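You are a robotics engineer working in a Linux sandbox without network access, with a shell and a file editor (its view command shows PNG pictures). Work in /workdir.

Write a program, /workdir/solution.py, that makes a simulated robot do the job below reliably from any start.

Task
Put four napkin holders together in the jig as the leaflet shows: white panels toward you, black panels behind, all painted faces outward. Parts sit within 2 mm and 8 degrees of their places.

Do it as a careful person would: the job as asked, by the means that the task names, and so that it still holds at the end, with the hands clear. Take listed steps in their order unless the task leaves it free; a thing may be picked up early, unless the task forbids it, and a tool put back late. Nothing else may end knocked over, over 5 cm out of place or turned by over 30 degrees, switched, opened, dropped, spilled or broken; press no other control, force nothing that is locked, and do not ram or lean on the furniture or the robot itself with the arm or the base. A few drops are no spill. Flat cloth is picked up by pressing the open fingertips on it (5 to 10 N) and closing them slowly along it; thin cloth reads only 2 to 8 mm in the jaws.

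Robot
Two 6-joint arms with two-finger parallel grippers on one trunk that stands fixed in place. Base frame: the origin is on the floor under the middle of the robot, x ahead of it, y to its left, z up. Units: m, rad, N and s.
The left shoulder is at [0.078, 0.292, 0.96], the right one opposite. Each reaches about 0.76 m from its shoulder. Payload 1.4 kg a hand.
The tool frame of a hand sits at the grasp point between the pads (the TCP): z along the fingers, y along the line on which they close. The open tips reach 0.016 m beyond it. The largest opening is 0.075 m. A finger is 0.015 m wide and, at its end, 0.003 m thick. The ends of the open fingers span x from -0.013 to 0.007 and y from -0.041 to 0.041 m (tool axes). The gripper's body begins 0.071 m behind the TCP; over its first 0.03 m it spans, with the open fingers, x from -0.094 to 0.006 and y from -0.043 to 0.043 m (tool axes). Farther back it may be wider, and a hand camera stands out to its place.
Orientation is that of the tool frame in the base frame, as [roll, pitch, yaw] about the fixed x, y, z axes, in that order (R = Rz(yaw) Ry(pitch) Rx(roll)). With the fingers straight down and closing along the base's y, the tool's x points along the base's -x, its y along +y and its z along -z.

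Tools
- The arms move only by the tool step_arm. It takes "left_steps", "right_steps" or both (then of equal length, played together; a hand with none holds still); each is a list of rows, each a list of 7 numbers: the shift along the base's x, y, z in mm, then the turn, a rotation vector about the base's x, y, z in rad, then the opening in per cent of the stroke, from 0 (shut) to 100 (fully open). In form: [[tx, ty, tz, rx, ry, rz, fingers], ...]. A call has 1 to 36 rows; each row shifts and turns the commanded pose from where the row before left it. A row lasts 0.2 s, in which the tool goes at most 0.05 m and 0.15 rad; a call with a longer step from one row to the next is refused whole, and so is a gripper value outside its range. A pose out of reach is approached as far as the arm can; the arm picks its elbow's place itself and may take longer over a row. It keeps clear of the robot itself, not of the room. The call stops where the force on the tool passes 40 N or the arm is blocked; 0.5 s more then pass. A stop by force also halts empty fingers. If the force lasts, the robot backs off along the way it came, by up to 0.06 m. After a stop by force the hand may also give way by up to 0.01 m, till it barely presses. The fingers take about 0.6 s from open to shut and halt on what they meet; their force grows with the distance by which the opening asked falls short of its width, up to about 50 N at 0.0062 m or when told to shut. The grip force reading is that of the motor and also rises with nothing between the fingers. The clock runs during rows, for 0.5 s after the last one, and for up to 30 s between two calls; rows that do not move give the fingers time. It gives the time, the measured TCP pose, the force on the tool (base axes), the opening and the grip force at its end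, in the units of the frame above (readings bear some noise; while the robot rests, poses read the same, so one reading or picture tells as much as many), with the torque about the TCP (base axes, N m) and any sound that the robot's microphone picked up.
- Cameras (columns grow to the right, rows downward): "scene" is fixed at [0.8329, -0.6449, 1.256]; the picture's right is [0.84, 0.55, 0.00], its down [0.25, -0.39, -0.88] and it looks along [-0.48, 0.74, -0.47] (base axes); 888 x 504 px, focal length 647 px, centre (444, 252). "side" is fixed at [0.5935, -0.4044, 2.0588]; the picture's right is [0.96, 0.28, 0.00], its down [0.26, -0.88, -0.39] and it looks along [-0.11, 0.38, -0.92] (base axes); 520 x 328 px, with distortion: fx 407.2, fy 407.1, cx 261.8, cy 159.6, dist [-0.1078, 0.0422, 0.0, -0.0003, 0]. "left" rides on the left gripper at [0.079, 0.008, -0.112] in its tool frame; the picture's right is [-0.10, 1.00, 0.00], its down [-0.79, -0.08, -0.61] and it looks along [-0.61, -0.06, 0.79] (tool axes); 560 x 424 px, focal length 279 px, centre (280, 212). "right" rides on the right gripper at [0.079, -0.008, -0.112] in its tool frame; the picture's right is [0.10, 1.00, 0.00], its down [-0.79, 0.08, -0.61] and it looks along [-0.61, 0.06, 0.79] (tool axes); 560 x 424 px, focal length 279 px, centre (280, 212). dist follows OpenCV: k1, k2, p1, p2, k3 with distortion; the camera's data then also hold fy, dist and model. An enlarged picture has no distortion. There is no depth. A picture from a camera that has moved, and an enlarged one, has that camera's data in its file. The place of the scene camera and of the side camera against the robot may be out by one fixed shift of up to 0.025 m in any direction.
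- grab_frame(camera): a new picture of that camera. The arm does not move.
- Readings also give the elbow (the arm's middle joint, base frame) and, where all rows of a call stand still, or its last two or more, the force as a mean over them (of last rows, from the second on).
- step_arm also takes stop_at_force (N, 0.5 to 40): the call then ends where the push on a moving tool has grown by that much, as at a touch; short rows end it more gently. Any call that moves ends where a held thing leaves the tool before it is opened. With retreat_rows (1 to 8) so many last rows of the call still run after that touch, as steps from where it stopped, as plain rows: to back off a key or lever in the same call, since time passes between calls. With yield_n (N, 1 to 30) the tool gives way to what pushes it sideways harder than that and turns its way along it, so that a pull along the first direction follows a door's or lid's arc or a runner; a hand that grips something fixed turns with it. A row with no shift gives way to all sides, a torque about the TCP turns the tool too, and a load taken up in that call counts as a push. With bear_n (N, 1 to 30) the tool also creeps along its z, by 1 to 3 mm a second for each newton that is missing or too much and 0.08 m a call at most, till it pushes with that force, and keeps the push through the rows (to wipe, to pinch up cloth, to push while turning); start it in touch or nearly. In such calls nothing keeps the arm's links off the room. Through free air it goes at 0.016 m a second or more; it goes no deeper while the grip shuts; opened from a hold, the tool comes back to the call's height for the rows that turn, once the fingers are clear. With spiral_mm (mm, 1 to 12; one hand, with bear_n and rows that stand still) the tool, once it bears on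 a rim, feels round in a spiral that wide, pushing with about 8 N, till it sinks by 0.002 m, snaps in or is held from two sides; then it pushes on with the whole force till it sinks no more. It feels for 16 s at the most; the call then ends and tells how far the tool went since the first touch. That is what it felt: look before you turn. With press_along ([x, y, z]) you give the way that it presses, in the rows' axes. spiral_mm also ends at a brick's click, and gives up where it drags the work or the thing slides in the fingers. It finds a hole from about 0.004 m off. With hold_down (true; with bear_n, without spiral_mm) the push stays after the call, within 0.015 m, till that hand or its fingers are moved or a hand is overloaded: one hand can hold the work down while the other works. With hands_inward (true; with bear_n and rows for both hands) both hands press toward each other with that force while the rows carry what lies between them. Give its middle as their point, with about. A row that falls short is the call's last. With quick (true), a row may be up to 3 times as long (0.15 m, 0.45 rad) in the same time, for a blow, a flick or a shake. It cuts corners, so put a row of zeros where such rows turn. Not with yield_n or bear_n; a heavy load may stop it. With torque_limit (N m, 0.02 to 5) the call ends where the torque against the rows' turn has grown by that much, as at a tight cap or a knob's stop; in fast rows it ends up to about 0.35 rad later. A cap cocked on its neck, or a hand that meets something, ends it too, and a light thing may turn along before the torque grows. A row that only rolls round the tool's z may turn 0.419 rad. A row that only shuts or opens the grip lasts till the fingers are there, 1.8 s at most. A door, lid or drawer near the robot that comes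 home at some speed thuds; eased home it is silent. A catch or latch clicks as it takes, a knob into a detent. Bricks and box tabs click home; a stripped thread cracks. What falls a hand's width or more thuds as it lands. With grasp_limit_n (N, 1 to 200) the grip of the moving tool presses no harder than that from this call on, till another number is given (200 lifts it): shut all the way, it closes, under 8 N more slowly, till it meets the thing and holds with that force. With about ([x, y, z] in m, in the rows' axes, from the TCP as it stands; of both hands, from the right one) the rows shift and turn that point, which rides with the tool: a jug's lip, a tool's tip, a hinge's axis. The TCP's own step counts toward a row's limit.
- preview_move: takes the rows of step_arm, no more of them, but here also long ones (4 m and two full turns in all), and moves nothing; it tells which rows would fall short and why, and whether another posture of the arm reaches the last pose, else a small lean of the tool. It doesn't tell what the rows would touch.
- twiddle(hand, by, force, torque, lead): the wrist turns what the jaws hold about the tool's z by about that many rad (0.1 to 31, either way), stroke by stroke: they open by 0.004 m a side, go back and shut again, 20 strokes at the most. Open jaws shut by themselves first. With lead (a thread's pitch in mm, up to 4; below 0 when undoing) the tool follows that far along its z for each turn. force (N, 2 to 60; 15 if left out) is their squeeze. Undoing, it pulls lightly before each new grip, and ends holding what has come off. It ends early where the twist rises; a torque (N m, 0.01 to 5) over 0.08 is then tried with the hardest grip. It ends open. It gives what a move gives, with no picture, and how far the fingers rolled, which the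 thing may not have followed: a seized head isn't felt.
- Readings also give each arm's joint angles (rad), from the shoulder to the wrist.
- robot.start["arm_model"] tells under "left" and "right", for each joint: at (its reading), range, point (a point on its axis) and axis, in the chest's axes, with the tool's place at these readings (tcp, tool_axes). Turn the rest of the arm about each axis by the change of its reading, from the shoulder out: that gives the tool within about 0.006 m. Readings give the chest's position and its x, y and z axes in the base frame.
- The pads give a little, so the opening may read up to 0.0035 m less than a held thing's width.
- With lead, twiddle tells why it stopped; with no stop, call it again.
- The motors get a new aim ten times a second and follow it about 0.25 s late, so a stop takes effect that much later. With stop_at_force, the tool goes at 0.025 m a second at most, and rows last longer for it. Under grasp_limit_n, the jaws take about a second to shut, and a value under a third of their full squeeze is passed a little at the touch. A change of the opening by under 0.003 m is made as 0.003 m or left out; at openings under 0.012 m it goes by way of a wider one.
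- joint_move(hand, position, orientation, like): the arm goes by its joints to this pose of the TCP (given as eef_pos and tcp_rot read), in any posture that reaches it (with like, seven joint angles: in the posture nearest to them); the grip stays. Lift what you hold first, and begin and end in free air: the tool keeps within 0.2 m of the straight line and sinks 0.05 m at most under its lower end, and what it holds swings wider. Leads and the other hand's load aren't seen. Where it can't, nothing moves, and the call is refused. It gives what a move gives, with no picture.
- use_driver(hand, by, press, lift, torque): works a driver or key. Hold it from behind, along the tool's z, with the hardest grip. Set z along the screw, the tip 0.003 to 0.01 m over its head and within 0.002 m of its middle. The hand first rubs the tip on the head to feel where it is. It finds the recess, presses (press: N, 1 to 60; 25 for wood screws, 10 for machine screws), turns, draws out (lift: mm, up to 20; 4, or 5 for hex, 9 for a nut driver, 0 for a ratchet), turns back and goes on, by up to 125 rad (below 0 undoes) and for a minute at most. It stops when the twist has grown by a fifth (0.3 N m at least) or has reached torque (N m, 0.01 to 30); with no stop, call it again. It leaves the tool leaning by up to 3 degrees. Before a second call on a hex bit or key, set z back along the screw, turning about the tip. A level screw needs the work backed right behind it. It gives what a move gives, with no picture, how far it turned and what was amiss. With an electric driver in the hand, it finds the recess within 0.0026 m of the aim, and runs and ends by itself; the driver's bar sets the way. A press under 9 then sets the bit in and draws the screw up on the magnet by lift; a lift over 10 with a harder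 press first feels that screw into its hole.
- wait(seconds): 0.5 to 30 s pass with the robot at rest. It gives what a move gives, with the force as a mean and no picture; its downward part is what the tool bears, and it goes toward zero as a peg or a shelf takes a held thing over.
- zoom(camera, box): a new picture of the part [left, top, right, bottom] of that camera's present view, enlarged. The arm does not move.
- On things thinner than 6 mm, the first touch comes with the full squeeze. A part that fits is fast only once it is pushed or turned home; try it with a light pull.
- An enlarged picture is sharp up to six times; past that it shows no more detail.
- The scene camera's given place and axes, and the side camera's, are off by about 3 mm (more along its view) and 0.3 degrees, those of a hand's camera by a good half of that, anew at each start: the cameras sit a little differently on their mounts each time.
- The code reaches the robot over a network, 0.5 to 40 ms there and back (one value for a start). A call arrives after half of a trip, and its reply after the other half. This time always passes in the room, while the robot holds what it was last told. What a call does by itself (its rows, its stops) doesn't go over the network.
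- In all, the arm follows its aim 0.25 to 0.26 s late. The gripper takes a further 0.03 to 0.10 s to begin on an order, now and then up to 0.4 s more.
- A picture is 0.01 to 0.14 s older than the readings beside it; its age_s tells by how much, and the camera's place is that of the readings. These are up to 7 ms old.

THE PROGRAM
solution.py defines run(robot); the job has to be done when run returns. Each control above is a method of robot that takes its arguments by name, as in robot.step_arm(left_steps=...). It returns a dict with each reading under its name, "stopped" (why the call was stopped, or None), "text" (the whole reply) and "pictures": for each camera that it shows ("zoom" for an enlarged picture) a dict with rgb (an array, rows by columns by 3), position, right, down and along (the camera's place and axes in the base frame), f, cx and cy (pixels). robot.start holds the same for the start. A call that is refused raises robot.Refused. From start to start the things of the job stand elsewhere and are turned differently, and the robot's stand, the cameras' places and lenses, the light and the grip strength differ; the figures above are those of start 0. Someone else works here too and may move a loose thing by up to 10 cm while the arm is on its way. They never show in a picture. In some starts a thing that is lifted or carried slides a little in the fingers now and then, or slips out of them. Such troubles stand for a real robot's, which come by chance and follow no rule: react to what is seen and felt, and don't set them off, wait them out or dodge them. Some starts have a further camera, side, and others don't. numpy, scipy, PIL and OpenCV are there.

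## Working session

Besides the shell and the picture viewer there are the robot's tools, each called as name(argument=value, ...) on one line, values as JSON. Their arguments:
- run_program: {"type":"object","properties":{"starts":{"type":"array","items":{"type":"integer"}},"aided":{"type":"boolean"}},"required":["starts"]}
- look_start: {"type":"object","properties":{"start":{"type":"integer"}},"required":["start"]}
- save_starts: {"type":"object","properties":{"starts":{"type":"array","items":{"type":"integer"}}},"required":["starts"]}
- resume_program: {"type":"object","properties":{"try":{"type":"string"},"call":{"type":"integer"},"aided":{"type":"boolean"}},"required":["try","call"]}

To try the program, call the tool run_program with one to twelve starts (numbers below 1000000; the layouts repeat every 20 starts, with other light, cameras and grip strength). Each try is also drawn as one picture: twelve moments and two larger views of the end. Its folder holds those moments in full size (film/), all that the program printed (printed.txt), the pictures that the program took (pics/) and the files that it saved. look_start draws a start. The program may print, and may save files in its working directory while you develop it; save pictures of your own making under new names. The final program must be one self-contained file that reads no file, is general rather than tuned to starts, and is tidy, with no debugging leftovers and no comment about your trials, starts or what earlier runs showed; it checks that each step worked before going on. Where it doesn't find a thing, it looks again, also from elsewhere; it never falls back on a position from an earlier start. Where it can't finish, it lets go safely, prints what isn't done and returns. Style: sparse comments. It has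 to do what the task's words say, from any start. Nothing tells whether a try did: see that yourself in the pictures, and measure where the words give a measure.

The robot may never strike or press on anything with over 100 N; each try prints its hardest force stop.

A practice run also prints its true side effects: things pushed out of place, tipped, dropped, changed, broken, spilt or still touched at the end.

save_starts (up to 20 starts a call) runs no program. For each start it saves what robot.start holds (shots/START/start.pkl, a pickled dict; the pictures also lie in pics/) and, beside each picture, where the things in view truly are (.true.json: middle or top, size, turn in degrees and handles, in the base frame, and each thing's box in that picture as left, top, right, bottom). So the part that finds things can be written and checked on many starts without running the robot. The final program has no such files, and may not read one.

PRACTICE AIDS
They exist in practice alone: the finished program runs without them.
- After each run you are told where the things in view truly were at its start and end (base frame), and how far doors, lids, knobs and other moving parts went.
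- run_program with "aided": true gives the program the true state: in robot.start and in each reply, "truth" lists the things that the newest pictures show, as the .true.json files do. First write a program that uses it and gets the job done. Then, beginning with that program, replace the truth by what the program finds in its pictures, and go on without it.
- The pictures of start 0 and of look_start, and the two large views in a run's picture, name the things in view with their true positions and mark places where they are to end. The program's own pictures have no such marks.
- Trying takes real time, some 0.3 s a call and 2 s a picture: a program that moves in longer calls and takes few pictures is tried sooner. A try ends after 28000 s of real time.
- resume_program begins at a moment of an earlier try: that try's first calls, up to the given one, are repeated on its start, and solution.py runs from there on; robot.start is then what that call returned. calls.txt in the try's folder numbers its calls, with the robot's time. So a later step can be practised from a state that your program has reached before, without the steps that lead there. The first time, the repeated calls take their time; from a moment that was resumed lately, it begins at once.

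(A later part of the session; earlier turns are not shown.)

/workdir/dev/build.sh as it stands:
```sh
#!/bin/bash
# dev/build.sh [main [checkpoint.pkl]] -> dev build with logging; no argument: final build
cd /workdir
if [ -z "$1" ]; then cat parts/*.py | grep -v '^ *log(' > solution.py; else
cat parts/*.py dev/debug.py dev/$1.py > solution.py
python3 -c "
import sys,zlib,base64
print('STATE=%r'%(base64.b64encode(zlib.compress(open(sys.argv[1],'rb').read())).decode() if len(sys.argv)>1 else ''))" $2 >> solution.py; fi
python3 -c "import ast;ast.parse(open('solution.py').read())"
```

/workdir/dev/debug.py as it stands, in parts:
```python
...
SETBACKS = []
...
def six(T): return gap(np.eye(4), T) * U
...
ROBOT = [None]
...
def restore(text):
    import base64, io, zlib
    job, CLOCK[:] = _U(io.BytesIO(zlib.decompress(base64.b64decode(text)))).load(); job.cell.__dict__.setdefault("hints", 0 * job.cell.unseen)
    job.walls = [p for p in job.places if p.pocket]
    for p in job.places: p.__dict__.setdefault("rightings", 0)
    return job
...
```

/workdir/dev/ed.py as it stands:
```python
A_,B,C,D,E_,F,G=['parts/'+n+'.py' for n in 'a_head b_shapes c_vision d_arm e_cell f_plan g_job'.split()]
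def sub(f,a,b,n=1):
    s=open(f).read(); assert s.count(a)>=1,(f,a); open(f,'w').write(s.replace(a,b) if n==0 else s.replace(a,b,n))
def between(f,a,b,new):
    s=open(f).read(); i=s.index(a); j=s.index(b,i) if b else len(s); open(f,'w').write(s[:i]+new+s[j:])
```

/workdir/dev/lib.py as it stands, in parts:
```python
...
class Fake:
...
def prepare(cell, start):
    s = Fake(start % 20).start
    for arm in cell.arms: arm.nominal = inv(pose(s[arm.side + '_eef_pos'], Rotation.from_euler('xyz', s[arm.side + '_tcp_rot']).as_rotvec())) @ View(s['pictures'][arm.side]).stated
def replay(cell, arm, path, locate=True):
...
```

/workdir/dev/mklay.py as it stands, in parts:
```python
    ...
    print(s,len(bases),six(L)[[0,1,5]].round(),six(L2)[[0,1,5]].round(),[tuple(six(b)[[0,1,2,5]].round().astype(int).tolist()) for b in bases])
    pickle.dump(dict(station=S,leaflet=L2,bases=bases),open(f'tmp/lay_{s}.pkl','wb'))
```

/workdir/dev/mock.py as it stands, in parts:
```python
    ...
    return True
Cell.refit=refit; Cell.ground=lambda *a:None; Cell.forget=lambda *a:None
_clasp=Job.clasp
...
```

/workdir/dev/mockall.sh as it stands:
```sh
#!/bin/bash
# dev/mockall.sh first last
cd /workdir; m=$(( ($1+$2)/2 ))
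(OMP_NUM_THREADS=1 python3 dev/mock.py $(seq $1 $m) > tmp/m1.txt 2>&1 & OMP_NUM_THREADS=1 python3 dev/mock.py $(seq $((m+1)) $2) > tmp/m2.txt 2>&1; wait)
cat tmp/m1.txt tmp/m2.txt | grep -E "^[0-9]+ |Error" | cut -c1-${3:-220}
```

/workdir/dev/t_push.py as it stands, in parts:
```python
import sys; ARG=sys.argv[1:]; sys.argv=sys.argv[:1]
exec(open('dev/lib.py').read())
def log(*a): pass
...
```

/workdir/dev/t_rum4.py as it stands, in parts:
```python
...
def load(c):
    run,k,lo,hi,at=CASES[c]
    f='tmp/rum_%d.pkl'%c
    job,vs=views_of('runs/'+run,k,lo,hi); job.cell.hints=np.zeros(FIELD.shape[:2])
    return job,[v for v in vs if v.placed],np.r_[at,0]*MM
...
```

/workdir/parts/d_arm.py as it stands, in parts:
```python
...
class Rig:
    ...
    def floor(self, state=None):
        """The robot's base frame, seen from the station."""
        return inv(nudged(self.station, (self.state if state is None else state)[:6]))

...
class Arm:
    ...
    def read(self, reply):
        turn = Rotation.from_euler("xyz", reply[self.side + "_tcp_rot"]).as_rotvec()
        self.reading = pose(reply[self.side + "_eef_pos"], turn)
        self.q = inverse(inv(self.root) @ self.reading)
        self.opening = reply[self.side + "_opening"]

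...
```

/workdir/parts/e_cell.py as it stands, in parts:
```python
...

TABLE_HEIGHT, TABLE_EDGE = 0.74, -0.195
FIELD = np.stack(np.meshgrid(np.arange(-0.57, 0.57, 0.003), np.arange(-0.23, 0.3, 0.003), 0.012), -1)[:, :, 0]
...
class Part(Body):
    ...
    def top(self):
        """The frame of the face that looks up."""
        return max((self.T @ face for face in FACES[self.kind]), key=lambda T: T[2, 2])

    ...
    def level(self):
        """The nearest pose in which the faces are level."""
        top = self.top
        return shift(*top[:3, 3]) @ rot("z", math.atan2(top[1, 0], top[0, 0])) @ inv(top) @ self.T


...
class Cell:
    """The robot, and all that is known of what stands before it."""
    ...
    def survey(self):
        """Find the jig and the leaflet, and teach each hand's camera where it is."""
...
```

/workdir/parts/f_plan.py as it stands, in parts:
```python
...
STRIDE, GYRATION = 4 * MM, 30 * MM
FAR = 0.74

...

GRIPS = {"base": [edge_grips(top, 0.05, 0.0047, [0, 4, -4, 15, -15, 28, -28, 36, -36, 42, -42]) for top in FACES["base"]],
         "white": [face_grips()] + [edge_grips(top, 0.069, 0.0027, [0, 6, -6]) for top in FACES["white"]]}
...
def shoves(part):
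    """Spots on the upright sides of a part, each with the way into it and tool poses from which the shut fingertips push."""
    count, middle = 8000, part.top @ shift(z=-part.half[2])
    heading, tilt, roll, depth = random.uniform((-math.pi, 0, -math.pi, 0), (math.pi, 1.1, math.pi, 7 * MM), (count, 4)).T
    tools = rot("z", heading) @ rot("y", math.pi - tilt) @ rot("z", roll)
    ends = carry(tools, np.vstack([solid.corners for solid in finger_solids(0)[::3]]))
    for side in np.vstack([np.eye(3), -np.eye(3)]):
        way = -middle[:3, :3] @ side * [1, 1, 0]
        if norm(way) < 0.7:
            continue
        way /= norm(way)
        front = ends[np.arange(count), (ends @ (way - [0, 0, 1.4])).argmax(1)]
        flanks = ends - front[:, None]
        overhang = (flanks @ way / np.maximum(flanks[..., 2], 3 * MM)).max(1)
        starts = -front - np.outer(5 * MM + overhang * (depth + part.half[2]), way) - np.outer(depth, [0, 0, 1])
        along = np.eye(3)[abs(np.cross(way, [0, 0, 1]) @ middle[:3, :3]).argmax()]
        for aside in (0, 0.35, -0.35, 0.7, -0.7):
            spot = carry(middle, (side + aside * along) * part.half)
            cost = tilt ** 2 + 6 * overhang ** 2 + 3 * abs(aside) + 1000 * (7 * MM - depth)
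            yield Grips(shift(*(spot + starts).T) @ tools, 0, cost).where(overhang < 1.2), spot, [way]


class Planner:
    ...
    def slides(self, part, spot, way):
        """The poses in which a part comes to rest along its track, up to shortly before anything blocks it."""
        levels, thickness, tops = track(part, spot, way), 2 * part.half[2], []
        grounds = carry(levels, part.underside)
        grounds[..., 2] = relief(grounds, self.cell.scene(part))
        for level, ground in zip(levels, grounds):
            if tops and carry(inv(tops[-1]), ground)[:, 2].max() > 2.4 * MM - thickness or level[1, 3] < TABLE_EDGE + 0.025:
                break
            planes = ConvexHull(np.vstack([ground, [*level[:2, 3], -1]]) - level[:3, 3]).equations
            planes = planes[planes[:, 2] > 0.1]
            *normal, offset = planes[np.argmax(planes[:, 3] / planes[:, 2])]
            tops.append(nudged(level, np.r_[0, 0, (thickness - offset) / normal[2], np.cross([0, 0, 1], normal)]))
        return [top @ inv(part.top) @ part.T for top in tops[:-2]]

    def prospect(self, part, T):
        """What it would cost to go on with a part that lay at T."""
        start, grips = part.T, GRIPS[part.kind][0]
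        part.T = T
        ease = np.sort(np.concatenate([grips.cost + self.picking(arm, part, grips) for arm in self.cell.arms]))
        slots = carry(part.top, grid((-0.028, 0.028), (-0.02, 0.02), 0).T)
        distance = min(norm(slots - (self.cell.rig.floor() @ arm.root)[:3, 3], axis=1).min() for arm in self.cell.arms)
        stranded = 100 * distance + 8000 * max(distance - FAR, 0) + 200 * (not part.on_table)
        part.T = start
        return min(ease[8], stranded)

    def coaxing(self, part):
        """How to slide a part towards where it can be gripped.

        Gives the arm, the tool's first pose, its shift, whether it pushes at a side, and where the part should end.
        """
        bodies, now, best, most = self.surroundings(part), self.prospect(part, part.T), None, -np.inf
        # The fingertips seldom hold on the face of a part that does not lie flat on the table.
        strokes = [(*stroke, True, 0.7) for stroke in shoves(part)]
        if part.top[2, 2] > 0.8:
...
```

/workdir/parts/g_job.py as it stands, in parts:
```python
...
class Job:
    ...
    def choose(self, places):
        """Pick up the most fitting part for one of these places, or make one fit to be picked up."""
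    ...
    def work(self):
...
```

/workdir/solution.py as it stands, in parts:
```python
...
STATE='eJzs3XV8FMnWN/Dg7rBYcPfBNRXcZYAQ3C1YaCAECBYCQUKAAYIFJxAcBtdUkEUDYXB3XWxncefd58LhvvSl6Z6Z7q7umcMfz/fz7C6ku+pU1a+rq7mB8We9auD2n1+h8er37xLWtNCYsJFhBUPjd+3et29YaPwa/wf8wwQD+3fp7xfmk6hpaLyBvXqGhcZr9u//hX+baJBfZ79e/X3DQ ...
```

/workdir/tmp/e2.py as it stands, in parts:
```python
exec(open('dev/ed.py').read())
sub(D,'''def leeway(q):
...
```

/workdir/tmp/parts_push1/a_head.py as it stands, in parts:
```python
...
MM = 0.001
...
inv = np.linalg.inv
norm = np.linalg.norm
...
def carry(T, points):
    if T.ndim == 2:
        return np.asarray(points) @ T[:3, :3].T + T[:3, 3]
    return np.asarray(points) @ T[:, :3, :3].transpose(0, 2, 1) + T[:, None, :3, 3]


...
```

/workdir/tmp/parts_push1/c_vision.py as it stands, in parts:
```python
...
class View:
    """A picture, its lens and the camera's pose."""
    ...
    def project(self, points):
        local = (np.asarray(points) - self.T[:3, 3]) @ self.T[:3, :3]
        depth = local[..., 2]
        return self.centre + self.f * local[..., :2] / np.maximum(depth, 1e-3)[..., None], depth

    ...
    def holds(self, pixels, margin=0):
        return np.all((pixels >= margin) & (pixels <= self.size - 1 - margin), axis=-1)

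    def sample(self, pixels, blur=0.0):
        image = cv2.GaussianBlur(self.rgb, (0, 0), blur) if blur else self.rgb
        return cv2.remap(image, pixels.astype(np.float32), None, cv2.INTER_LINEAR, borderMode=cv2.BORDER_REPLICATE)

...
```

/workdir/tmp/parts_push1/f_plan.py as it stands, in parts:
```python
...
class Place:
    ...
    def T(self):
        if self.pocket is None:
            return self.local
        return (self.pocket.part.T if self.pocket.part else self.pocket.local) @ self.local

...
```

View /workdir/v/m.png

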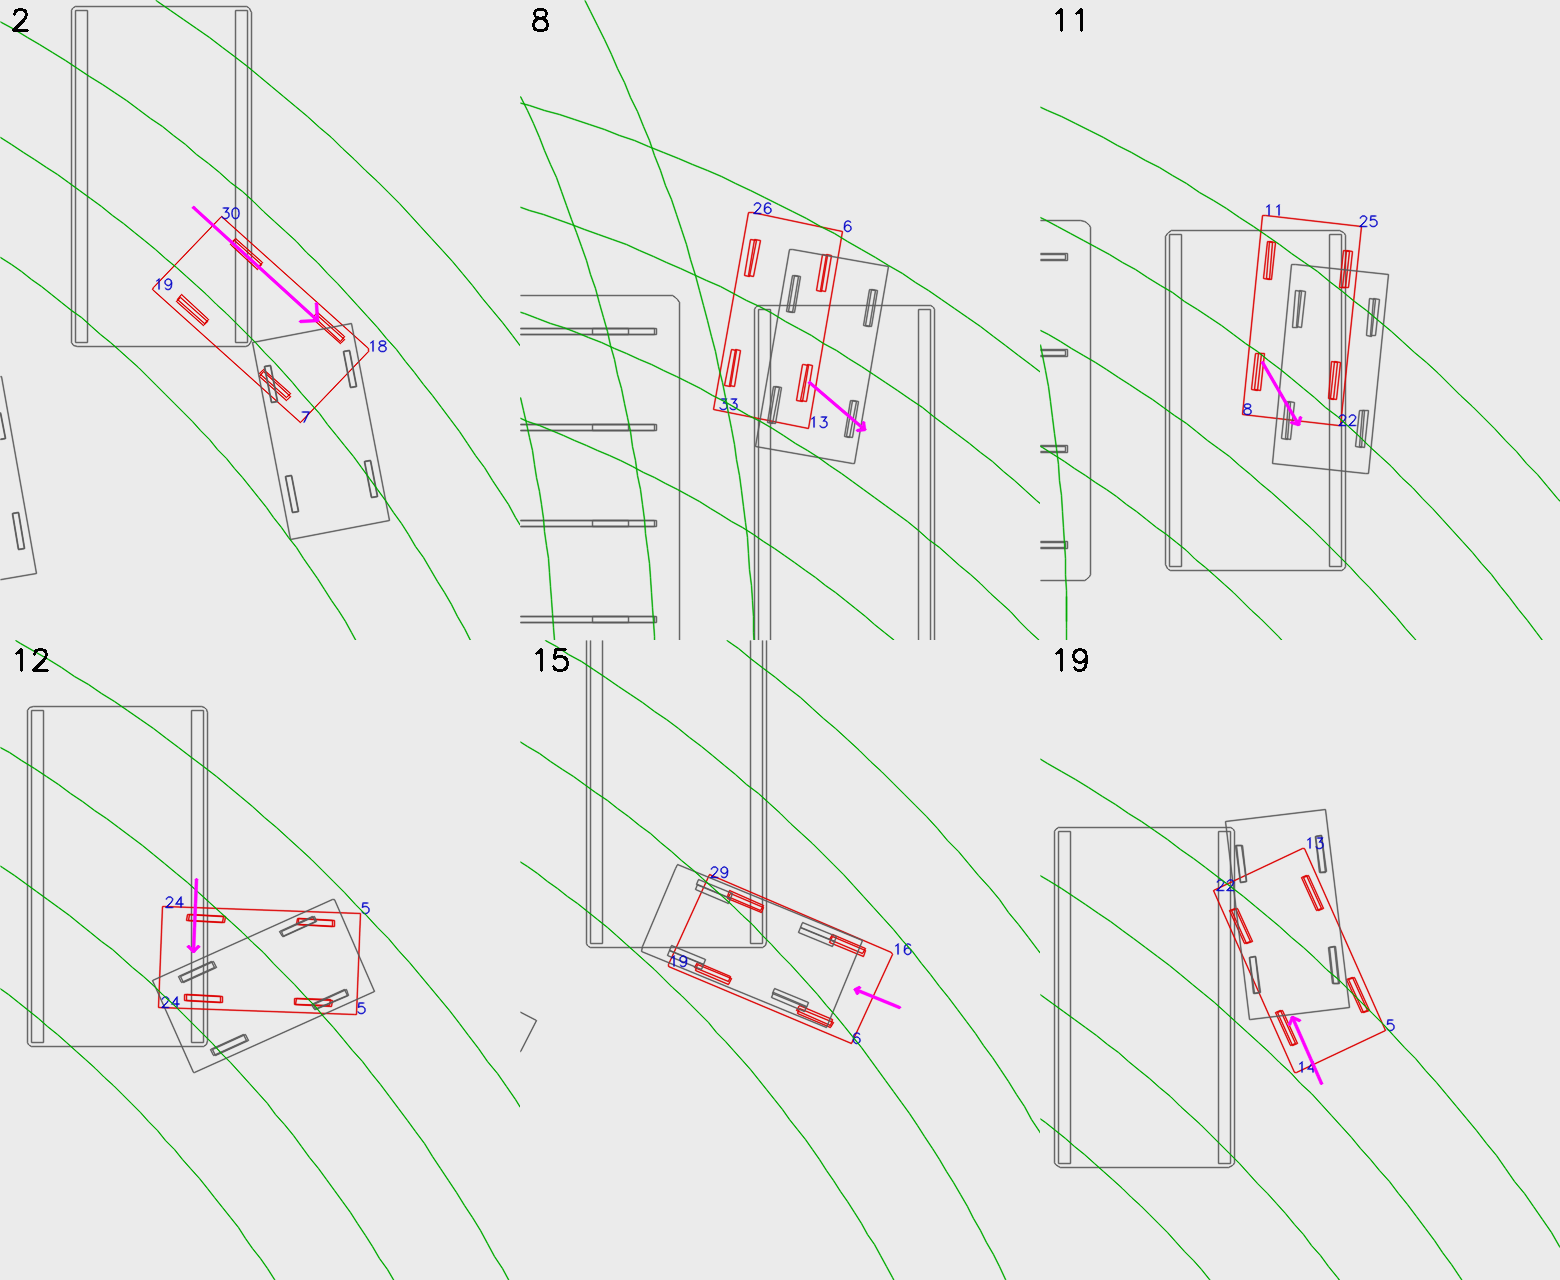

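```bash
cd /workdir && cat > tmp/e3.py <<'E'
exec(open('dev/ed.py').read())
between(F,'        distance = min(norm(slots -','    def coaxing(','''        distance = min(norm((slots - (self.cell.rig.floor() @ arm.root)[:3, 3])[:, :2], axis=1).min() for arm in self.cell.arms)
        stranded = 100 * distance + 200 * (distance > FAR or not part.on_table) + 5000 * max(distance - FAR, 0)
        cost = min(ease[12] + 800 * (1 - part.top[2, 2]), stranded)
        part.T = start
        return cost

''')
sub(F,'FAR = 0.74','FAR = 0.7')
sub(F,'count, middle = 8000,','count, middle = 30000,')
sub(F,'42, -42]','42, -42, 46, -46]')
E
python3 tmp/e3.py; python3 dev/t_coax.py 2 8 11 12 15 19;  python3 dev/t_coax.py 22 28 31 32 35 39 42 48 51 52 55 59 1 7 9 14 18
```

```text
2 right push tip [389. -15.  20.] slant 46 elbow 0.56 slide [ 62. -56.  -0.] end [ 455. -128.    6.] tilt 0 now 264 value 61 8.7s
8 grip x42 cant 9 veer 0 slant 53 elbow 0.40 cost 25.0 0.0s
8 right draw tip [358.  47.  19.] slant 41 elbow 0.54 slide [ 34. -12.   0.] end [369.  68.  13.] tilt 9 now 267 value 16 7.5s
11 grip x46 cant 9 veer 8 slant 46 elbow 0.35 cost 28.0 0.0s
11 right draw tip [378.  19.  17.] slant 45 elbow 0.56 slide [  19. -106.    0.] end [415. -58.  20.] tilt 0 now 269 value 3 6.8s
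12 right push tip [483. -80.   5.] slant 54 elbow 0.79 slide [ 2. 48.  0.] end [442. -24.  16.] tilt 11 now 266 value 18 6.3s
15 right push tip [431. -47.  21.] slant 48 elbow 0.43 slide [-20. -44.  -0.] end [ 421. -121.    5.] tilt 0 now 262 value 2 10.7s
19 right draw tip [448.  -9.  20.] slant 57 elbow 0.56 slide [-54. -94.   0.] end [403. -68.  18.] tilt 14 now 347 value 26 3.7s
22 right push tip [392. -15.  22.] slant 39 elbow 0.49 slide [ 62. -56.  -0.] end [ 455. -128.    6.] tilt 0 now 263 value 61 9.8s
28 grip x46 cant 0 veer 8 slant 58 elbow 0.51 cost 25.8 0.0s
28 right draw tip [351.  51.  22.] slant 53 elbow 0.57 slide [  26. -146.    0.] end [367. -60.   9.] tilt 0 now 268 value 3 6.2s
31 grip x46 cant 9 veer 8 slant 46 elbow 0.38 cost 27.5 0.0s
31 right draw tip [378.  19.  16.] slant 44 elbow 0.58 slide [  19. -106.    0.] end [415. -58.  20.] tilt 0 now 269 value 3 7.0s
32 right push tip [484. -80.   4.] slant 50 elbow 0.78 slide [ 1. 36.  0.] end [444. -29.  16.] tilt 10 now 266 value 17 6.4s
35 right push tip [432. -46.  20.] slant 50 elbow 0.40 slide [-27. -58.  -0.] end [ 423. -132.    5.] tilt nan now 263 value 2 10.4s
39 right draw tip [456. -15.  19.] slant 50 elbow 0.52 slide [-54. -94.   0.] end [403. -68.  18.] tilt 14 now 325 value 25 4.3s
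42 right push tip [391. -15.  21.] slant 50 elbow 0.58 slide [ 62. -56.  -0.] end [ 455. -128.    6.] tilt 0 now 265 value 62 9.0s
48 grip x46 cant 0 veer 8 slant 58 elbow 0.61 cost 25.6 0.0s
48 right draw tip [352.  51.  22.] slant 51 elbow 0.59 slide [  26. -146.    0.] end [367. -60.   9.] tilt 0 now 268 value 3 6.9s
51 right draw tip [377.  19.  16.] slant 46 elbow 0.57 slide [  19. -106.    0.] end [415. -58.  20.] tilt 0 now 269 value 3 6.2s
52 right push tip [484. -80.   4.] slant 52 elbow 0.79 slide [ 2. 48.  0.] end [442. -24.  16.] tilt 11 now 267 value 18 6.1s
55 grip x-46 cant 9 veer 0 slant 34 elbow 0.47 cost 23.6 0.0s
55 right push tip [424. -43.  17.] slant 33 elbow 0.40 slide [-20. -44.  -0.] end [ 421. -121.    5.] tilt 0 now 261 value 2 12.0s
59 right draw tip [449.  -9.  21.] slant 56 elbow 0.33 slide [-54. -94.   0.] end [403. -68.  18.] tilt 14 now 384 value 28 2.9s
1 left draw tip [-228.  137.   12.] slant 50 elbow 0.36 slide [-196.    0.    0.] end [-389.  124.    6.] tilt 0 now 54 value 2 18.8s
7 left draw tip [-345.  118.   10.] slant 29 elbow 1.00 slide [-196.    0.    0.] end [-551.  138.    6.] tilt 0 now 57 value 1 5.1s
9 left push tip [141. 112.  13.] slant 37 elbow 0.76 slide [ 11. -63.   0.] end [129.  -1.  22.] tilt 0 now 257 value 1 31.8s
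14 grip x-46 cant 0 veer 8 slant 46 elbow 0.38 cost 25.3 0.0s
14 right draw tip [448. -39.  11.] slant 43 elbow 0.67 slide [ -19. -106.    0.] end [ 450. -115.    6.] tilt 0 now 67 value 2 3.1s
18 grip x-46 cant 0 veer 0 slant 39 elbow 0.93 cost 21.6 0.1s
18 left draw tip [-297.  133.   11.] slant 37 elbow 0.82 slide [-34. -12.   0.] end [-314.  149.    6.] tilt 0 now 61 value 2 4.2s/workdir/dev/t_coax.py:14: RuntimeWarning: invalid value encountered in arccos
  print(s,arm.side,'push' if pushes else 'draw','tip',(tip/MM).round(),'slant %.0f'%np.degrees(np.arccos(-T[2,2])),'elbow %.2f'%arm.joints(T)[2],'slide',(slide/MM).round(),'end',six(end)[:3].round(),'tilt %.0f'%np.degrees(np.arccos(end[2,2])),'now %.0f value %.0f'%(job.plan.prospect(p,p.T),job.plan.prospect(p,end)),'%.1fs'%t,flush=True)
```

```bash
cd /workdir && cat > dev/t_table.py <<'E'
import sys; sys.argv=sys.argv[:1]
exec(open('dev/lib.py').read())
ims=[]
for s in (0,7,12,18,1,19):
    w=pickle.load(open(f'tmp/lay_{s}.pkl','rb')); st=Fake(s).start; v=View(st['pictures']['scene']); v.T=inv(w['station'])@v.stated
    P=np.stack(np.meshgrid(np.arange(-.9,.9,.0025),np.arange(.5,-.4,-.0025),0),-1)[:,:,0]; px,d=v.project(P); im=(v.sample(px)*(v.holds(px)&(d>0))[...,None])[...,::-1].astype(np.uint8).copy()
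    for u in (-.6,-.5,.5,.6): x=int((u+.9)/.0025); cv2.line(im,(x,0),(x,360),(0,0,255),1)
    cv2.putText(im,str(s),(10,30),0,1,(255,255,255),2); ims.append(im)
cv2.imwrite('v/m.png',np.vstack([np.hstack(ims[k:k+2]) for k in (0,2,4)]))
E
python3 dev/t_table.py
```

```text
(no output)
```

View /workdir/v/m.png

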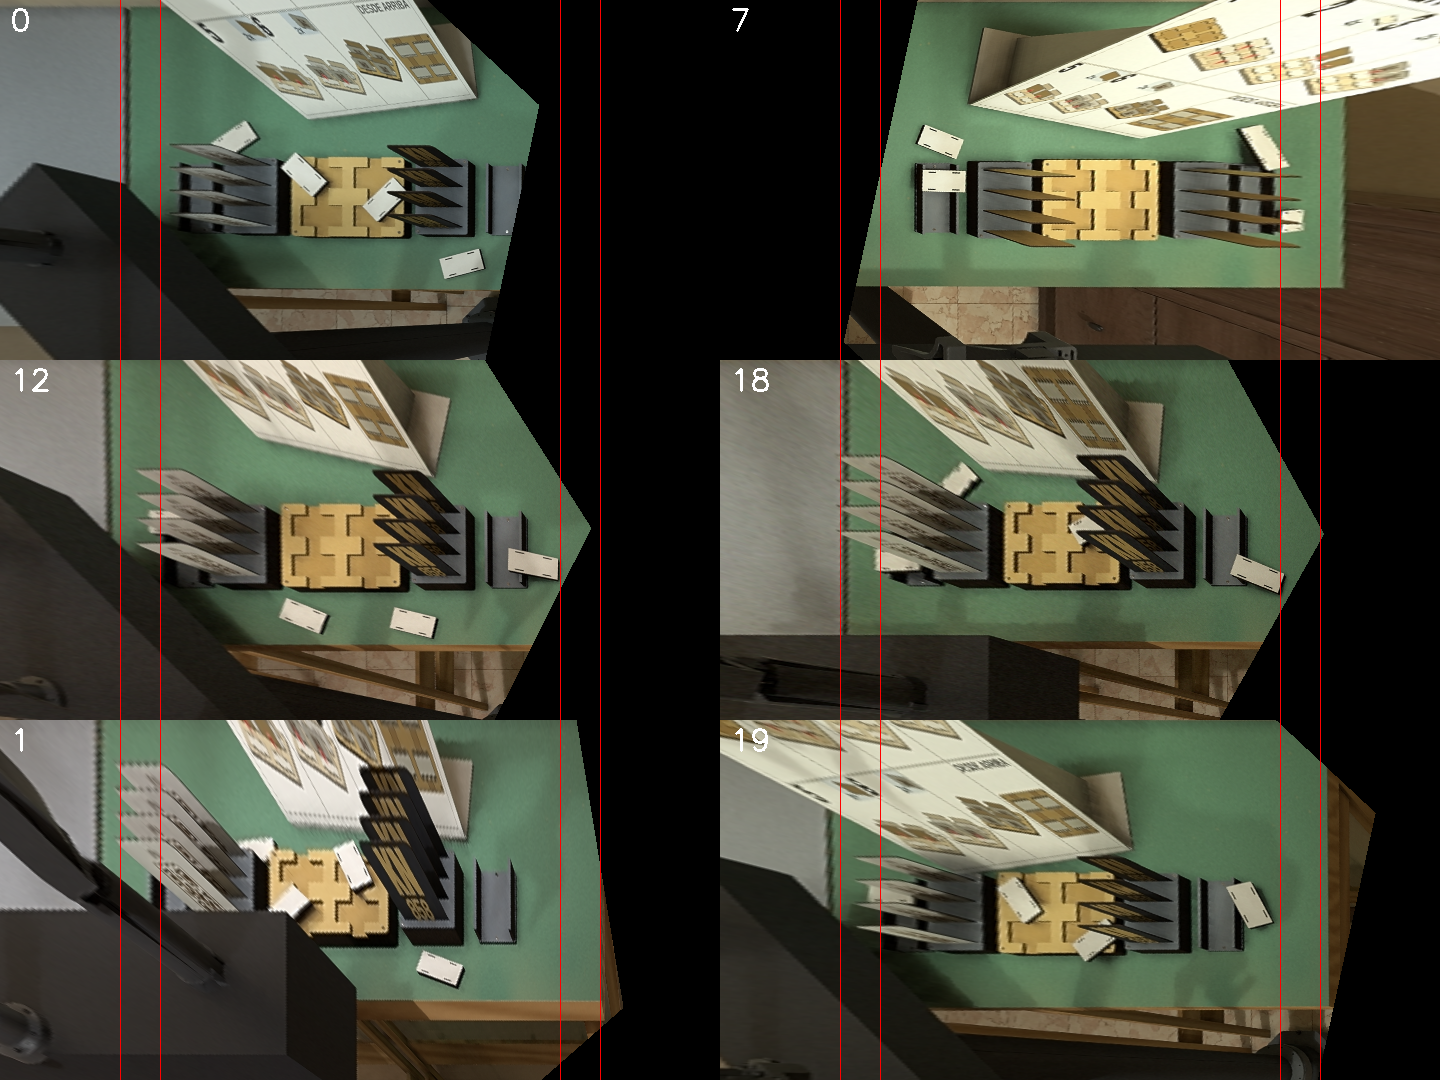

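```bash
cd /workdir && cat > tmp/e4.py <<'E'
exec(open('dev/ed.py').read())
sub(F,'''            if tops and carry(inv(tops[-1]), ground)[:, 2].max() > 2.4 * MM - thickness or level[1, 3] < TABLE_EDGE + 0.025:
                break
''','''            blocked = tops and carry(inv(tops[-1]), ground)[:, 2].max() > 2.4 * MM - thickness
            if blocked or level[1, 3] < TABLE_EDGE + 0.025 or abs(level[0, 3]) > TABLE_END:
                break
''')
sub(E_,'TABLE_HEIGHT, TABLE_EDGE = 0.74, -0.195','TABLE_HEIGHT, TABLE_EDGE, TABLE_END = 0.74, -0.195, 0.52')
E
python3 tmp/e4.py; cat dev/main_b.py; sed -i 's/Cell.forget=lambda \*a:None/Cell.forget=lambda *a:None/' dev/mock.py; time dev/mockall.sh 0 19 150
```

```text
def run(robot):
    DUMP["fits"]=DUMPALL; ROBOT[0]=robot
    t=time.process_time()
    job=restore(STATE) if STATE else Job(robot); cell=job.cell
    try:
        if not STATE: cell.survey()
        job.steps=job.steps[:1]; Job.inspect=lambda s:True
        job.work()
        print("DONE")
    except Setback as e: print("GAVE UP",e)
    except Exception: traceback.print_exc()
    if cell.rig: job.leave()
    print("cpu %.0f"%(time.process_time()-t), "setbacks:", SETBACKS)
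DUMPALL=True
0 ok 14s sim 930 pL iL|pL iL|pL iL|pR lR pL iL|pL hL hR iL|pL hL hR iL|pL iL|pL iL|pL hL hR iL|pR hR iL|pL iL|pL iL|
1 ok 31s sim 819 pR iR|pR iR|pR iR|d pL lL pR iR|pR iR|pR hR hL iR|pR iR|pR iR|pR iR|pR iR|pR iR|pR iR|
2 ok 30s sim 1018 pL iL|pR iR|pL iL|d d pR lR pL iL|pL hL hR iL|pL hL hR iL|pL iL|pL iL|pL hL hR iL|pR hR iL|pL iL|pL iL|
3 ok 20s sim 924 pR iR|pL iL|pR iR|pL iL|pL hL hR iL|pL hL hR iL|pL iL|pL iL|pL hL hR iL|pR hR iL|pL iL|pL iL|
4 ok 19s sim 927 pL iL|pL iL|pR iR|pL iL|pL hL hR iL|pL hL hR iL|pL iL|pL iL|pL hL hR iL|pR hR iL|pL iL|pL iL|
5 ok 23s sim 961 pL iL|pL iL|pR iR|pL lL pL iL|pL hL hR iL|pL hL hR iL|pL iL|pL iL|pL hL hR iL|pR hR iL|pL iL|pL iL|
6 ok 19s sim 997 pL iL|pR iR|pL iL|pR lR pL iL|pL hL hR iL|pL hL hR iL|pL iL|pL iL|pL hL hR iL|pR hR iL|pL iL|pL iL|
7 ok 34s sim 812 pR iR|pL lL pR iR|pR lR pR iR|d pL lL pR iR|pR iR|pR iR|pR iR|pR iR|pR iR|pR iR|pR iR|pR iR|
8 ok 18s sim 953 pL iL|pL iL|pL iL|pR lR pL iL|pL hL hR iL|pL hL hR iL|pL iL|pL iL|pL hL hR iL|pR hR iL|pL iL|pL iL|
9 ok 49s sim 1001 pL iL|d pR lR pL iL|pL iL|pR lR pL iL|pL hL hR iL|pL hL hR iL|pL iL|pL iL|pL hL hR iL|pR hR iL|pL iL|pL iL|
10 ok 17s sim 923 pL iL|pL iL|pR iR|pR lR pL iL|pL hL hR iL|pL hL hR iL|pL iL|pL iL|pL hL hR iL|pR hR iL|pL iL|pL iL|
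11 ok 23s sim 990 pR iR|pL iL|pR lR pR iR|d pL iL|pL hL hR iL|pL hL hR iL|pL iL|pL iL|pL hL hR iL|pR hR iL|pL iL|pL iL|
12 ok 24s sim 974 pL iL|pR iR|pL iL|d pR lR pL iL|pL hL hR iL|pL hL hR iL|pL iL|pL iL|pL hL hR iL|pR hR iL|pL iL|pL iL|
13 ok 14s sim 956 pL iL|pL iL|pL iL|pR lR pL iL|pL hL hR iL|pL hL hR iL|pL iL|pL iL|pL hL hR iL|pL hL hR iL|pL iL|pL iL|
14 ok 15s sim 962 pL iL|pL iL|pL iL|pR lR pL iL|pL hL hR iL|pL hL hR iL|pL iL|pL iL|pL hL hR iL|pR hR iL|pL iL|pL iL|
15 ok 27s sim 965 pL iL|pL iL|pR iR|d pR lR pL iL|pL hL hR iL|pL hL hR iL|pL iL|pL iL|pL hL hR iL|pR hR iL|pL iL|pL iL|
16 ok 14s sim 907 pL iL|pL iL|pL iL|pL iL|pL hL hR iL|pL hL hR iL|pL iL|pL iL|pL hL hR iL|pR hR iL|pL iL|pL iL|
17 ok 16s sim 1042 pL iL|pL iL|pR lR pL iL|pR lR pL iL|pL hL hR iL|pL hL hR iL|pL iL|pL iL|pL hL hR iL|pL hL hR iL|pL iL|pL iL|
18 ok 9s sim 693 pR iR|pR iR|pR iR|pL lL pR iR|pR iR|pR iR|pR iR|pR iR|pR iR|pR iR|pR iR|pR iR|
19 ok 22s sim 1011 pL iL|pR iR|pL iL|d pR lR pL iL|pL hL hR iL|pL hL hR iL|pL iL|pL iL|pL hL hR iL|pR hR iL|pL iL|pL iL|
real	4m17.799s
user	7m9.077s
sys	0m6.976s
```

```bash
cd /workdir && cat > dev/main_h.py <<'E'
class Got(Exception): pass
def run(robot):
    DUMP["fits"]=True; ROBOT[0]=robot
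    t=time.process_time()
    job=restore(STATE) if STATE else Job(robot); cell=job.cell
    loose=Cell.loose; choose=Job.choose; strokes=[]
    def only(self,places):
        hard=max(loose(cell,"base"),key=lambda p:p.T[0,3]); strokes.append(six(hard.T)[:3].round().tolist()+[round(np.degrees(np.arccos(min(hard.T[2,2],1))))])
        Cell.loose=lambda c,kind=None:[hard] if kind=="base" and sys._getframe(1).f_code.co_name=="choose" else loose(c,kind)
        return choose(self,places)
    Job.choose=only
    lay=Job.lay_down
    def laid(self,*a): lay(self,*a); raise Got()
    def ins(self,*a): raise Got()
    Job.lay_down=laid; Job.insert=ins
    try:
        if not STATE: cell.survey()
        job.work()
    except Got: print("GOT")
    except Setback as e: print("GAVE UP",e)
    except Exception: traceback.print_exc()
    print("cpu %.0f"%(time.process_time()-t), "setbacks:", SETBACKS, strokes)
E
dev/build.sh main_h
```

```text
(no output)
```

run_program(starts=[142,148,151,152,155,159,154,157])

```text
start 142: the program ran to its end; ended at 545 s after 218 calls; force stops 2, the hardest at 40 N; side effects: nh base3 is still touched; picture: runs/042_start142/film.png
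truly, at the start (base frame, m): white panel middle [0.257, 0.158, 0.783], turned -45.0 degrees; white panel middle [0.291, 0.192, 0.783], turned -45.0 degrees; white panel middle [0.325, 0.226, 0.783], turned -45.0 degrees; white panel middle [0.358, 0.26, 0.783], turned -45.0 degrees; white base middle [0.437, 0.162, 0.759], turned -116.0 degrees; white base middle [0.354, 0.347, 0.743], turned -23.0 degrees; black panel middle [0.582, -0.168, 0.783], turned -45.0 degrees; black panel middle [0.616, -0.134, 0.783], turned -45.0 degrees; black panel middle [0.649, -0.1, 0.783], turned -45.0 degrees; black panel middle [0.683, -0.066, 0.783], turned -45.0 degrees; white base middle [0.559, -0.26, 0.743], turned -125.0 degrees; white base middle [0.719, -0.305, 0.756], turned -87.0 degrees; leaflet middle [0.688, 0.185, 0.873], turned -52.0 degrees
truly, at the end (base frame, m): white panel middle [0.257, 0.158, 0.783], turned -45.0 degrees; white panel middle [0.291, 0.192, 0.783], turned -45.0 degrees; white panel middle [0.325, 0.226, 0.783], turned -45.0 degrees; white panel middle [0.358, 0.26, 0.783], turned -45.0 degrees; white base middle [0.437, 0.162, 0.759], turned -116.0 degrees; white base middle [0.354, 0.347, 0.743], turned -23.0 degrees; black panel middle [0.582, -0.168, 0.783], turned -45.0 degrees; black panel middle [0.616, -0.134, 0.783], turned -45.0 degrees; black panel middle [0.649, -0.1, 0.783], turned -45.0 degrees; black panel middle [0.683, -0.066, 0.783], turned -45.0 degrees; white base middle [0.559, -0.26, 0.743], turned -125.0 degrees; white base middle [0.604, -0.323, 0.785], turned -118.0 degrees
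GOT
cpu 180 setbacks: [] [[426.0, -72.0, 19.0, 13], [423.0, -71.0, 19.0, 16], [429.0, -69.0, 18.0, 14], [425.0, -80.0, 19.0, 14], [430.0, -73.0, 14.0, 15], [424.0, -72.0, 19.0, 14], [430.0, -42.0, 17.0, 15], [428.0, -48.0, 18.0, 16], [436.0, -37.0, 17.0, 13], [429.0, -43.0, 18.0, 14], [429.0, -52.0, 18.0, 16], [435.0, -52.0, 18.0, 15], [430.0, -43.0, 18.0, 14], [429.0, -49.0, 18.0, 15], [430.0, -42.0, 18.0, 14], [453.0, -55.0, 14.0, 12], [463.0, -48.0, 13.0, 3], [462.0, -31.0, 7.0, 2], [469.0, -131.0, 5.0, 0], [357.0, -166.0, 7.0, 2]]

start 148: the program ran to its end; ended at 130 s after 56 calls; force stops 0; side effects: none; picture: runs/042_start148/film.png
truly, at the start (base frame, m): white panel middle [0.221, 0.193, 0.783], turned -45.0 degrees; white panel middle [0.255, 0.227, 0.783], turned -45.0 degrees; white panel middle [0.289, 0.261, 0.783], turned -45.0 degrees; white panel middle [0.323, 0.295, 0.783], turned -45.0 degrees; white base middle [0.307, 0.067, 0.757], turned -162.0 degrees; white base middle [0.303, 0.396, 0.743], turned -46.0 degrees; black panel middle [0.546, -0.133, 0.783], turned -45.0 degrees; black panel middle [0.58, -0.099, 0.783], turned -45.0 degrees; black panel middle [0.614, -0.065, 0.783], turned -45.0 degrees; black panel middle [0.648, -0.031, 0.783], turned -45.0 degrees; white base middle [0.443, 0.033, 0.759], turned 170.0 degrees; white base middle [0.731, -0.106, 0.757], turned -145.0 degrees; leaflet middle [0.591, 0.261, 0.873], turned -50.0 degrees
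truly, at the end (base frame, m): white panel middle [0.221, 0.193, 0.783], turned -45.0 degrees; white panel middle [0.255, 0.227, 0.783], turned -45.0 degrees; white panel middle [0.289, 0.261, 0.783], turned -45.0 degrees; white panel middle [0.323, 0.295, 0.783], turned -45.0 degrees; white base middle [0.307, 0.067, 0.757], turned -162.0 degrees; white base middle [0.303, 0.396, 0.743], turned -46.0 degrees; black panel middle [0.546, -0.133, 0.783], turned -45.0 degrees; black panel middle [0.58, -0.099, 0.783], turned -45.0 degrees; black panel middle [0.614, -0.065, 0.783], turned -45.0 degrees; black panel middle [0.648, -0.031, 0.783], turned -45.0 degrees; white base middle [0.443, 0.033, 0.759], turned 170.0 degrees; white base middle [0.435, -0.099, 0.743], turned 153.0 degrees; leaflet middle [0.591, 0.261, 0.873], turned -50.0 degrees
GOT
cpu 13 setbacks: [] [[343.0, 76.0, 19.0, 23]]

start 151: the program ran to its end; ended at 509 s after 197 calls; force stops 0; side effects: none; picture: runs/042_start151/film.png
truly, at the start (base frame, m): white panel middle [0.257, 0.158, 0.783], turned -45.0 degrees; white panel middle [0.291, 0.192, 0.783], turned -45.0 degrees; white panel middle [0.325, 0.226, 0.783], turned -45.0 degrees; white panel middle [0.358, 0.26, 0.783], turned -45.0 degrees; white base middle [0.506, 0.185, 0.743], turned 138.0 degrees; white base middle [0.317, 0.363, 0.752], turned -131.0 degrees; black panel middle [0.582, -0.168, 0.783], turned -45.0 degrees; black panel middle [0.616, -0.134, 0.783], turned -45.0 degrees; black panel middle [0.649, -0.1, 0.783], turned -45.0 degrees; black panel middle [0.683, -0.066, 0.783], turned -45.0 degrees; white base middle [0.78, -0.207, 0.754], turned -142.0 degrees; white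 base middle [0.497, -0.1, 0.759], turned -140.0 degrees; leaflet middle [0.64, 0.307, 0.873], turned -49.0 degrees
truly, at the end (base frame, m): white panel middle [0.257, 0.158, 0.783], turned -45.0 degrees; white panel middle [0.291, 0.192, 0.783], turned -45.0 degrees; white panel middle [0.325, 0.226, 0.783], turned -45.0 degrees; white panel middle [0.358, 0.26, 0.783], turned -45.0 degrees; white base middle [0.506, 0.185, 0.743], turned 138.0 degrees; white base middle [0.317, 0.363, 0.752], turned -131.0 degrees; black panel middle [0.582, -0.168, 0.783], turned -45.0 degrees; black panel middle [0.616, -0.134, 0.783], turned -45.0 degrees; black panel middle [0.649, -0.1, 0.783], turned -45.0 degrees; black panel middle [0.683, -0.066, 0.783], turned -45.0 degrees; white base middle [0.527, -0.237, 0.743], turned 135.0 degrees; white base middle [0.497, -0.1, 0.759], turned -140.0 degrees; leaflet middle [0.64, 0.307, 0.873], turned -49.0 degrees
GOT
cpu 108 setbacks: ['c64 the right hand did not get the base part', 'c69 a base part is no longer where it was'] [[397.0, 39.0, 17.0, 16], [399.0, 38.0, 17.0, 16], [422.0, 49.0, 19.0, 20], [424.0, 49.0, 19.0, 20], [425.0, 41.0, 18.0, 21], [426.0, 50.0, 12.0, 18], [426.0, 44.0, 18.0, 20], [414.0, 27.0, 21.0, 0], [405.0, 23.0, 18.0, 24], [405.0, 3.0, 18.0, 21]]

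start 152: the program ran to its end; ended at 185 s after 86 calls; force stops 0; side effects: none; picture: runs/042_start152/film.png
truly, at the start (base frame, m): white panel middle [0.257, 0.158, 0.783], turned -45.0 degrees; white panel middle [0.291, 0.192, 0.783], turned -45.0 degrees; white panel middle [0.325, 0.226, 0.783], turned -45.0 degrees; white panel middle [0.358, 0.26, 0.783], turned -45.0 degrees; white base middle [0.281, 0.016, 0.743], turned -67.0 degrees; white base middle [0.238, 0.344, 0.758], turned -47.0 degrees; black panel middle [0.582, -0.168, 0.783], turned -45.0 degrees; black panel middle [0.616, -0.134, 0.783], turned -45.0 degrees; black panel middle [0.649, -0.1, 0.783], turned -45.0 degrees; black panel middle [0.683, -0.066, 0.783], turned -45.0 degrees; white base middle [0.756, -0.299, 0.752], turned -47.0 degrees; white base middle [0.455, -0.18, 0.743], turned 121.0 degrees; leaflet middle [0.703, 0.261, 0.873], turned -57.0 degrees
truly, at the end (base frame, m): white panel middle [0.257, 0.158, 0.783], turned -45.0 degrees; white panel middle [0.291, 0.192, 0.783], turned -45.0 degrees; white panel middle [0.325, 0.226, 0.783], turned -45.0 degrees; white panel middle [0.358, 0.26, 0.783], turned -45.0 degrees; white base middle [0.281, 0.016, 0.743], turned -67.0 degrees; white base middle [0.238, 0.344, 0.758], turned -47.0 degrees; black panel middle [0.582, -0.168, 0.783], turned -45.0 degrees; black panel middle [0.616, -0.134, 0.783], turned -45.0 degrees; black panel middle [0.649, -0.1, 0.783], turned -45.0 degrees; black panel middle [0.683, -0.066, 0.783], turned -45.0 degrees; white base middle [0.555, -0.265, 0.743], turned -43.0 degrees; white base middle [0.455, -0.18, 0.743], turned 121.0 degrees
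GOT
cpu 24 setbacks: [] [[446.0, -42.0, 15.0, 11], [444.0, -20.0, 16.0, 10], [436.0, -24.0, 17.0, 11], [445.0, -20.0, 16.0, 11]]

start 155: the program ran to its end; ended at 159 s after 81 calls; force stops 0; side effects: none; picture: runs/042_start155/film.png
truly, at the start (base frame, m): white panel middle [0.257, 0.158, 0.783], turned -45.0 degrees; white panel middle [0.291, 0.192, 0.783], turned -45.0 degrees; white panel middle [0.325, 0.226, 0.783], turned -45.0 degrees; white panel middle [0.358, 0.26, 0.783], turned -45.0 degrees; white base middle [0.333, 0.041, 0.757], turned 53.0 degrees; white base middle [0.471, 0.117, 0.759], turned -95.0 degrees; black panel middle [0.582, -0.168, 0.783], turned -45.0 degrees; black panel middle [0.616, -0.134, 0.783], turned -45.0 degrees; black panel middle [0.649, -0.1, 0.783], turned -45.0 degrees; black panel middle [0.683, -0.066, 0.783], turned -45.0 degrees; white base middle [0.708, -0.321, 0.755], turned -68.0 degrees; white base middle [0.545, -0.247, 0.743], turned -162.0 degrees
truly, at the end (base frame, m): white panel middle [0.257, 0.158, 0.783], turned -45.0 degrees; white panel middle [0.291, 0.192, 0.783], turned -45.0 degrees; white panel middle [0.325, 0.226, 0.783], turned -45.0 degrees; white panel middle [0.358, 0.26, 0.783], turned -45.0 degrees; white base middle [0.333, 0.041, 0.757], turned 53.0 degrees; white base middle [0.471, 0.117, 0.759], turned -95.0 degrees; black panel middle [0.582, -0.168, 0.783], turned -45.0 degrees; black panel middle [0.616, -0.134, 0.783], turned -45.0 degrees; black panel middle [0.649, -0.1, 0.783], turned -45.0 degrees; black panel middle [0.683, -0.066, 0.783], turned -45.0 degrees; white base middle [0.464, -0.174, 0.743], turned -45.0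 degrees; white base middle [0.545, -0.247, 0.743], turned -162.0 degrees; leaflet middle [0.714, 0.203, 0.873], turned -62.0 degrees
GOT
cpu 34 setbacks: [] [[426.0, -86.0, 11.0, 14], [428.0, -91.0, 17.0, 14], [438.0, -110.0, 6.0, 0]]

start 159: the program ran to its end; ended at 377 s after 168 calls; force stops 0; side effects: none; picture: runs/042_start159/film.png
truly, at the start (base frame, m): white panel middle [0.257, 0.158, 0.783], turned -45.0 degrees; white panel middle [0.291, 0.192, 0.783], turned -45.0 degrees; white panel middle [0.325, 0.226, 0.783], turned -45.0 degrees; white panel middle [0.358, 0.26, 0.783], turned -45.0 degrees; white base middle [0.436, 0.117, 0.759], turned -99.0 degrees; white base middle [0.238, 0.344, 0.758], turned -47.0 degrees; black panel middle [0.582, -0.168, 0.783], turned -45.0 degrees; black panel middle [0.616, -0.134, 0.783], turned -45.0 degrees; black panel middle [0.649, -0.1, 0.783], turned -45.0 degrees; black panel middle [0.683, -0.066, 0.783], turned -45.0 degrees; white base middle [0.495, -0.075, 0.759], turned 173.0 degrees; white base middle [0.803, -0.261, 0.751], turned 69.0 degrees; leaflet middle [0.582, 0.251, 0.873], turned -37.0 degrees
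truly, at the end (base frame, m): white panel middle [0.257, 0.158, 0.783], turned -45.0 degrees; white panel middle [0.291, 0.192, 0.783], turned -45.0 degrees; white panel middle [0.325, 0.226, 0.783], turned -45.0 degrees; white panel middle [0.358, 0.26, 0.783], turned -45.0 degrees; white base middle [0.436, 0.117, 0.759], turned -99.0 degrees; white base middle [0.238, 0.344, 0.758], turned -47.0 degrees; black panel middle [0.582, -0.168, 0.783], turned -45.0 degrees; black panel middle [0.616, -0.134, 0.783], turned -45.0 degrees; black panel middle [0.649, -0.1, 0.783], turned -45.0 degrees; black panel middle [0.683, -0.066, 0.783], turned -45.0 degrees; white base middle [0.495, -0.075, 0.759], turned 173.0 degrees; white base middle [0.401, -0.109, 0.743], turned -45.0 degrees; leaflet middle [0.582, 0.251, 0.873], turned -37.0 degrees
GOT
cpu 48 setbacks: [] [[453.0, 19.0, 14.0, 10], [454.0, 18.0, 13.0, 11], [456.0, 18.0, 13.0, 11], [456.0, 17.0, 13.0, 11], [456.0, 17.0, 12.0, 8], [461.0, -11.0, 5.0, 0], [468.0, -142.0, 5.0, 0], [338.0, -150.0, 5.0, 0]]

start 154: the program ran to its end; ended at 248 s after 121 calls; force stops 0; side effects: none; picture: runs/042_start154/film.png
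truly, at the start (base frame, m): white panel middle [0.221, 0.264, 0.783], turned -45.0 degrees; white panel middle [0.255, 0.298, 0.783], turned -45.0 degrees; white panel middle [0.289, 0.332, 0.783], turned -45.0 degrees; white panel middle [0.323, 0.366, 0.783], turned -45.0 degrees; white base middle [0.353, 0.161, 0.759], turned -22.0 degrees; white base middle [0.271, 0.511, 0.743], turned -131.0 degrees; black panel middle [0.546, -0.062, 0.783], turned -45.0 degrees; black panel middle [0.58, -0.028, 0.783], turned -45.0 degrees; black panel middle [0.614, 0.006, 0.783], turned -45.0 degrees; black panel middle [0.648, 0.04, 0.783], turned -45.0 degrees; white base middle [0.753, -0.19, 0.743], turned 41.0 degrees; white base middle [0.491, 0.072, 0.759], turned -131.0 degrees; leaflet middle [0.697, 0.302, 0.873], turned -60.0 degrees
truly, at the end (base frame, m): white panel middle [0.221, 0.264, 0.783], turned -45.0 degrees; white panel middle [0.255, 0.298, 0.783], turned -45.0 degrees; white panel middle [0.289, 0.332, 0.783], turned -45.0 degrees; white panel middle [0.323, 0.366, 0.783], turned -45.0 degrees; white base middle [0.353, 0.161, 0.759], turned -22.0 degrees; white base middle [0.271, 0.511, 0.743], turned -131.0 degrees; black panel middle [0.546, -0.062, 0.783], turned -45.0 degrees; black panel middle [0.58, -0.028, 0.783], turned -45.0 degrees; black panel middle [0.614, 0.006, 0.783], turned -45.0 degrees; black panel middle [0.648, 0.04, 0.783], turned -45.0 degrees; white base middle [0.28, 0.081, 0.743], turned 135.0 degrees; white base middle [0.491, 0.072, 0.759], turned -131.0 degrees
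GOT
cpu 36 setbacks: ['c35 the right hand did not get the base part', 'c41 a base part is no longer where it was'] [[467.0, -17.0, 5.0, 0], [467.0, -18.0, 6.0, 0], [479.0, -1.0, 12.0, 0], [479.0, -0.0, 6.0, 0], [464.0, -22.0, 5.0, 0], [465.0, -158.0, 5.0, 0], [360.0, -162.0, 6.0, 0]]

start 157: the program ran to its end; ended at 133 s after 58 calls; force stops 0; side effects: none; picture: runs/042_start157/film.png
truly, at the start (base frame, m): white panel middle [0.221, 0.264, 0.783], turned -45.0 degrees; white panel middle [0.255, 0.298, 0.783], turned -45.0 degrees; white panel middle [0.289, 0.332, 0.783], turned -45.0 degrees; white panel middle [0.323, 0.366, 0.783], turned -45.0 degrees; white base middle [0.239, 0.13, 0.743], turned 40.0 degrees; white base middle [0.322, 0.462, 0.743], turned 145.0 degrees; black panel middle [0.546, -0.062, 0.783], turned -45.0 degrees; black panel middle [0.58, -0.028, 0.783], turned -45.0 degrees; black panel middle [0.614, 0.006, 0.783], turned -45.0 degrees; black panel middle [0.648, 0.04, 0.783], turned -45.0 degrees; white base middle [0.525, -0.134, 0.743], turned 107.0 degrees; white base middle [0.723, -0.132, 0.756], turned 61.0 degrees; leaflet middle [0.702, 0.256, 0.873], turned -39.0 degrees
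truly, at the end (base frame, m): white panel middle [0.221, 0.264, 0.783], turned -45.0 degrees; white panel middle [0.255, 0.298, 0.783], turned -45.0 degrees; white panel middle [0.289, 0.332, 0.783], turned -45.0 degrees; white panel middle [0.323, 0.366, 0.783], turned -45.0 degrees; white base middle [0.239, 0.13, 0.743], turned 40.0 degrees; white base middle [0.322, 0.462, 0.743], turned 145.0 degrees; black panel middle [0.546, -0.062, 0.783], turned -45.0 degrees; black panel middle [0.58, -0.028, 0.783], turned -45.0 degrees; black panel middle [0.614, 0.006, 0.783], turned -45.0 degrees; black panel middle [0.648, 0.04, 0.783], turned -45.0 degrees; white base middle [0.525, -0.134, 0.743], turned 107.0 degrees; white base middle [0.427, -0.029, 0.743], turned -30.0 degrees; leaflet middle [0.702, 0.256, 0.873], turned -39.0 degrees
GOT
cpu 11 setbacks: [] [[404.0, 2.0, 19.0, 15]]
```

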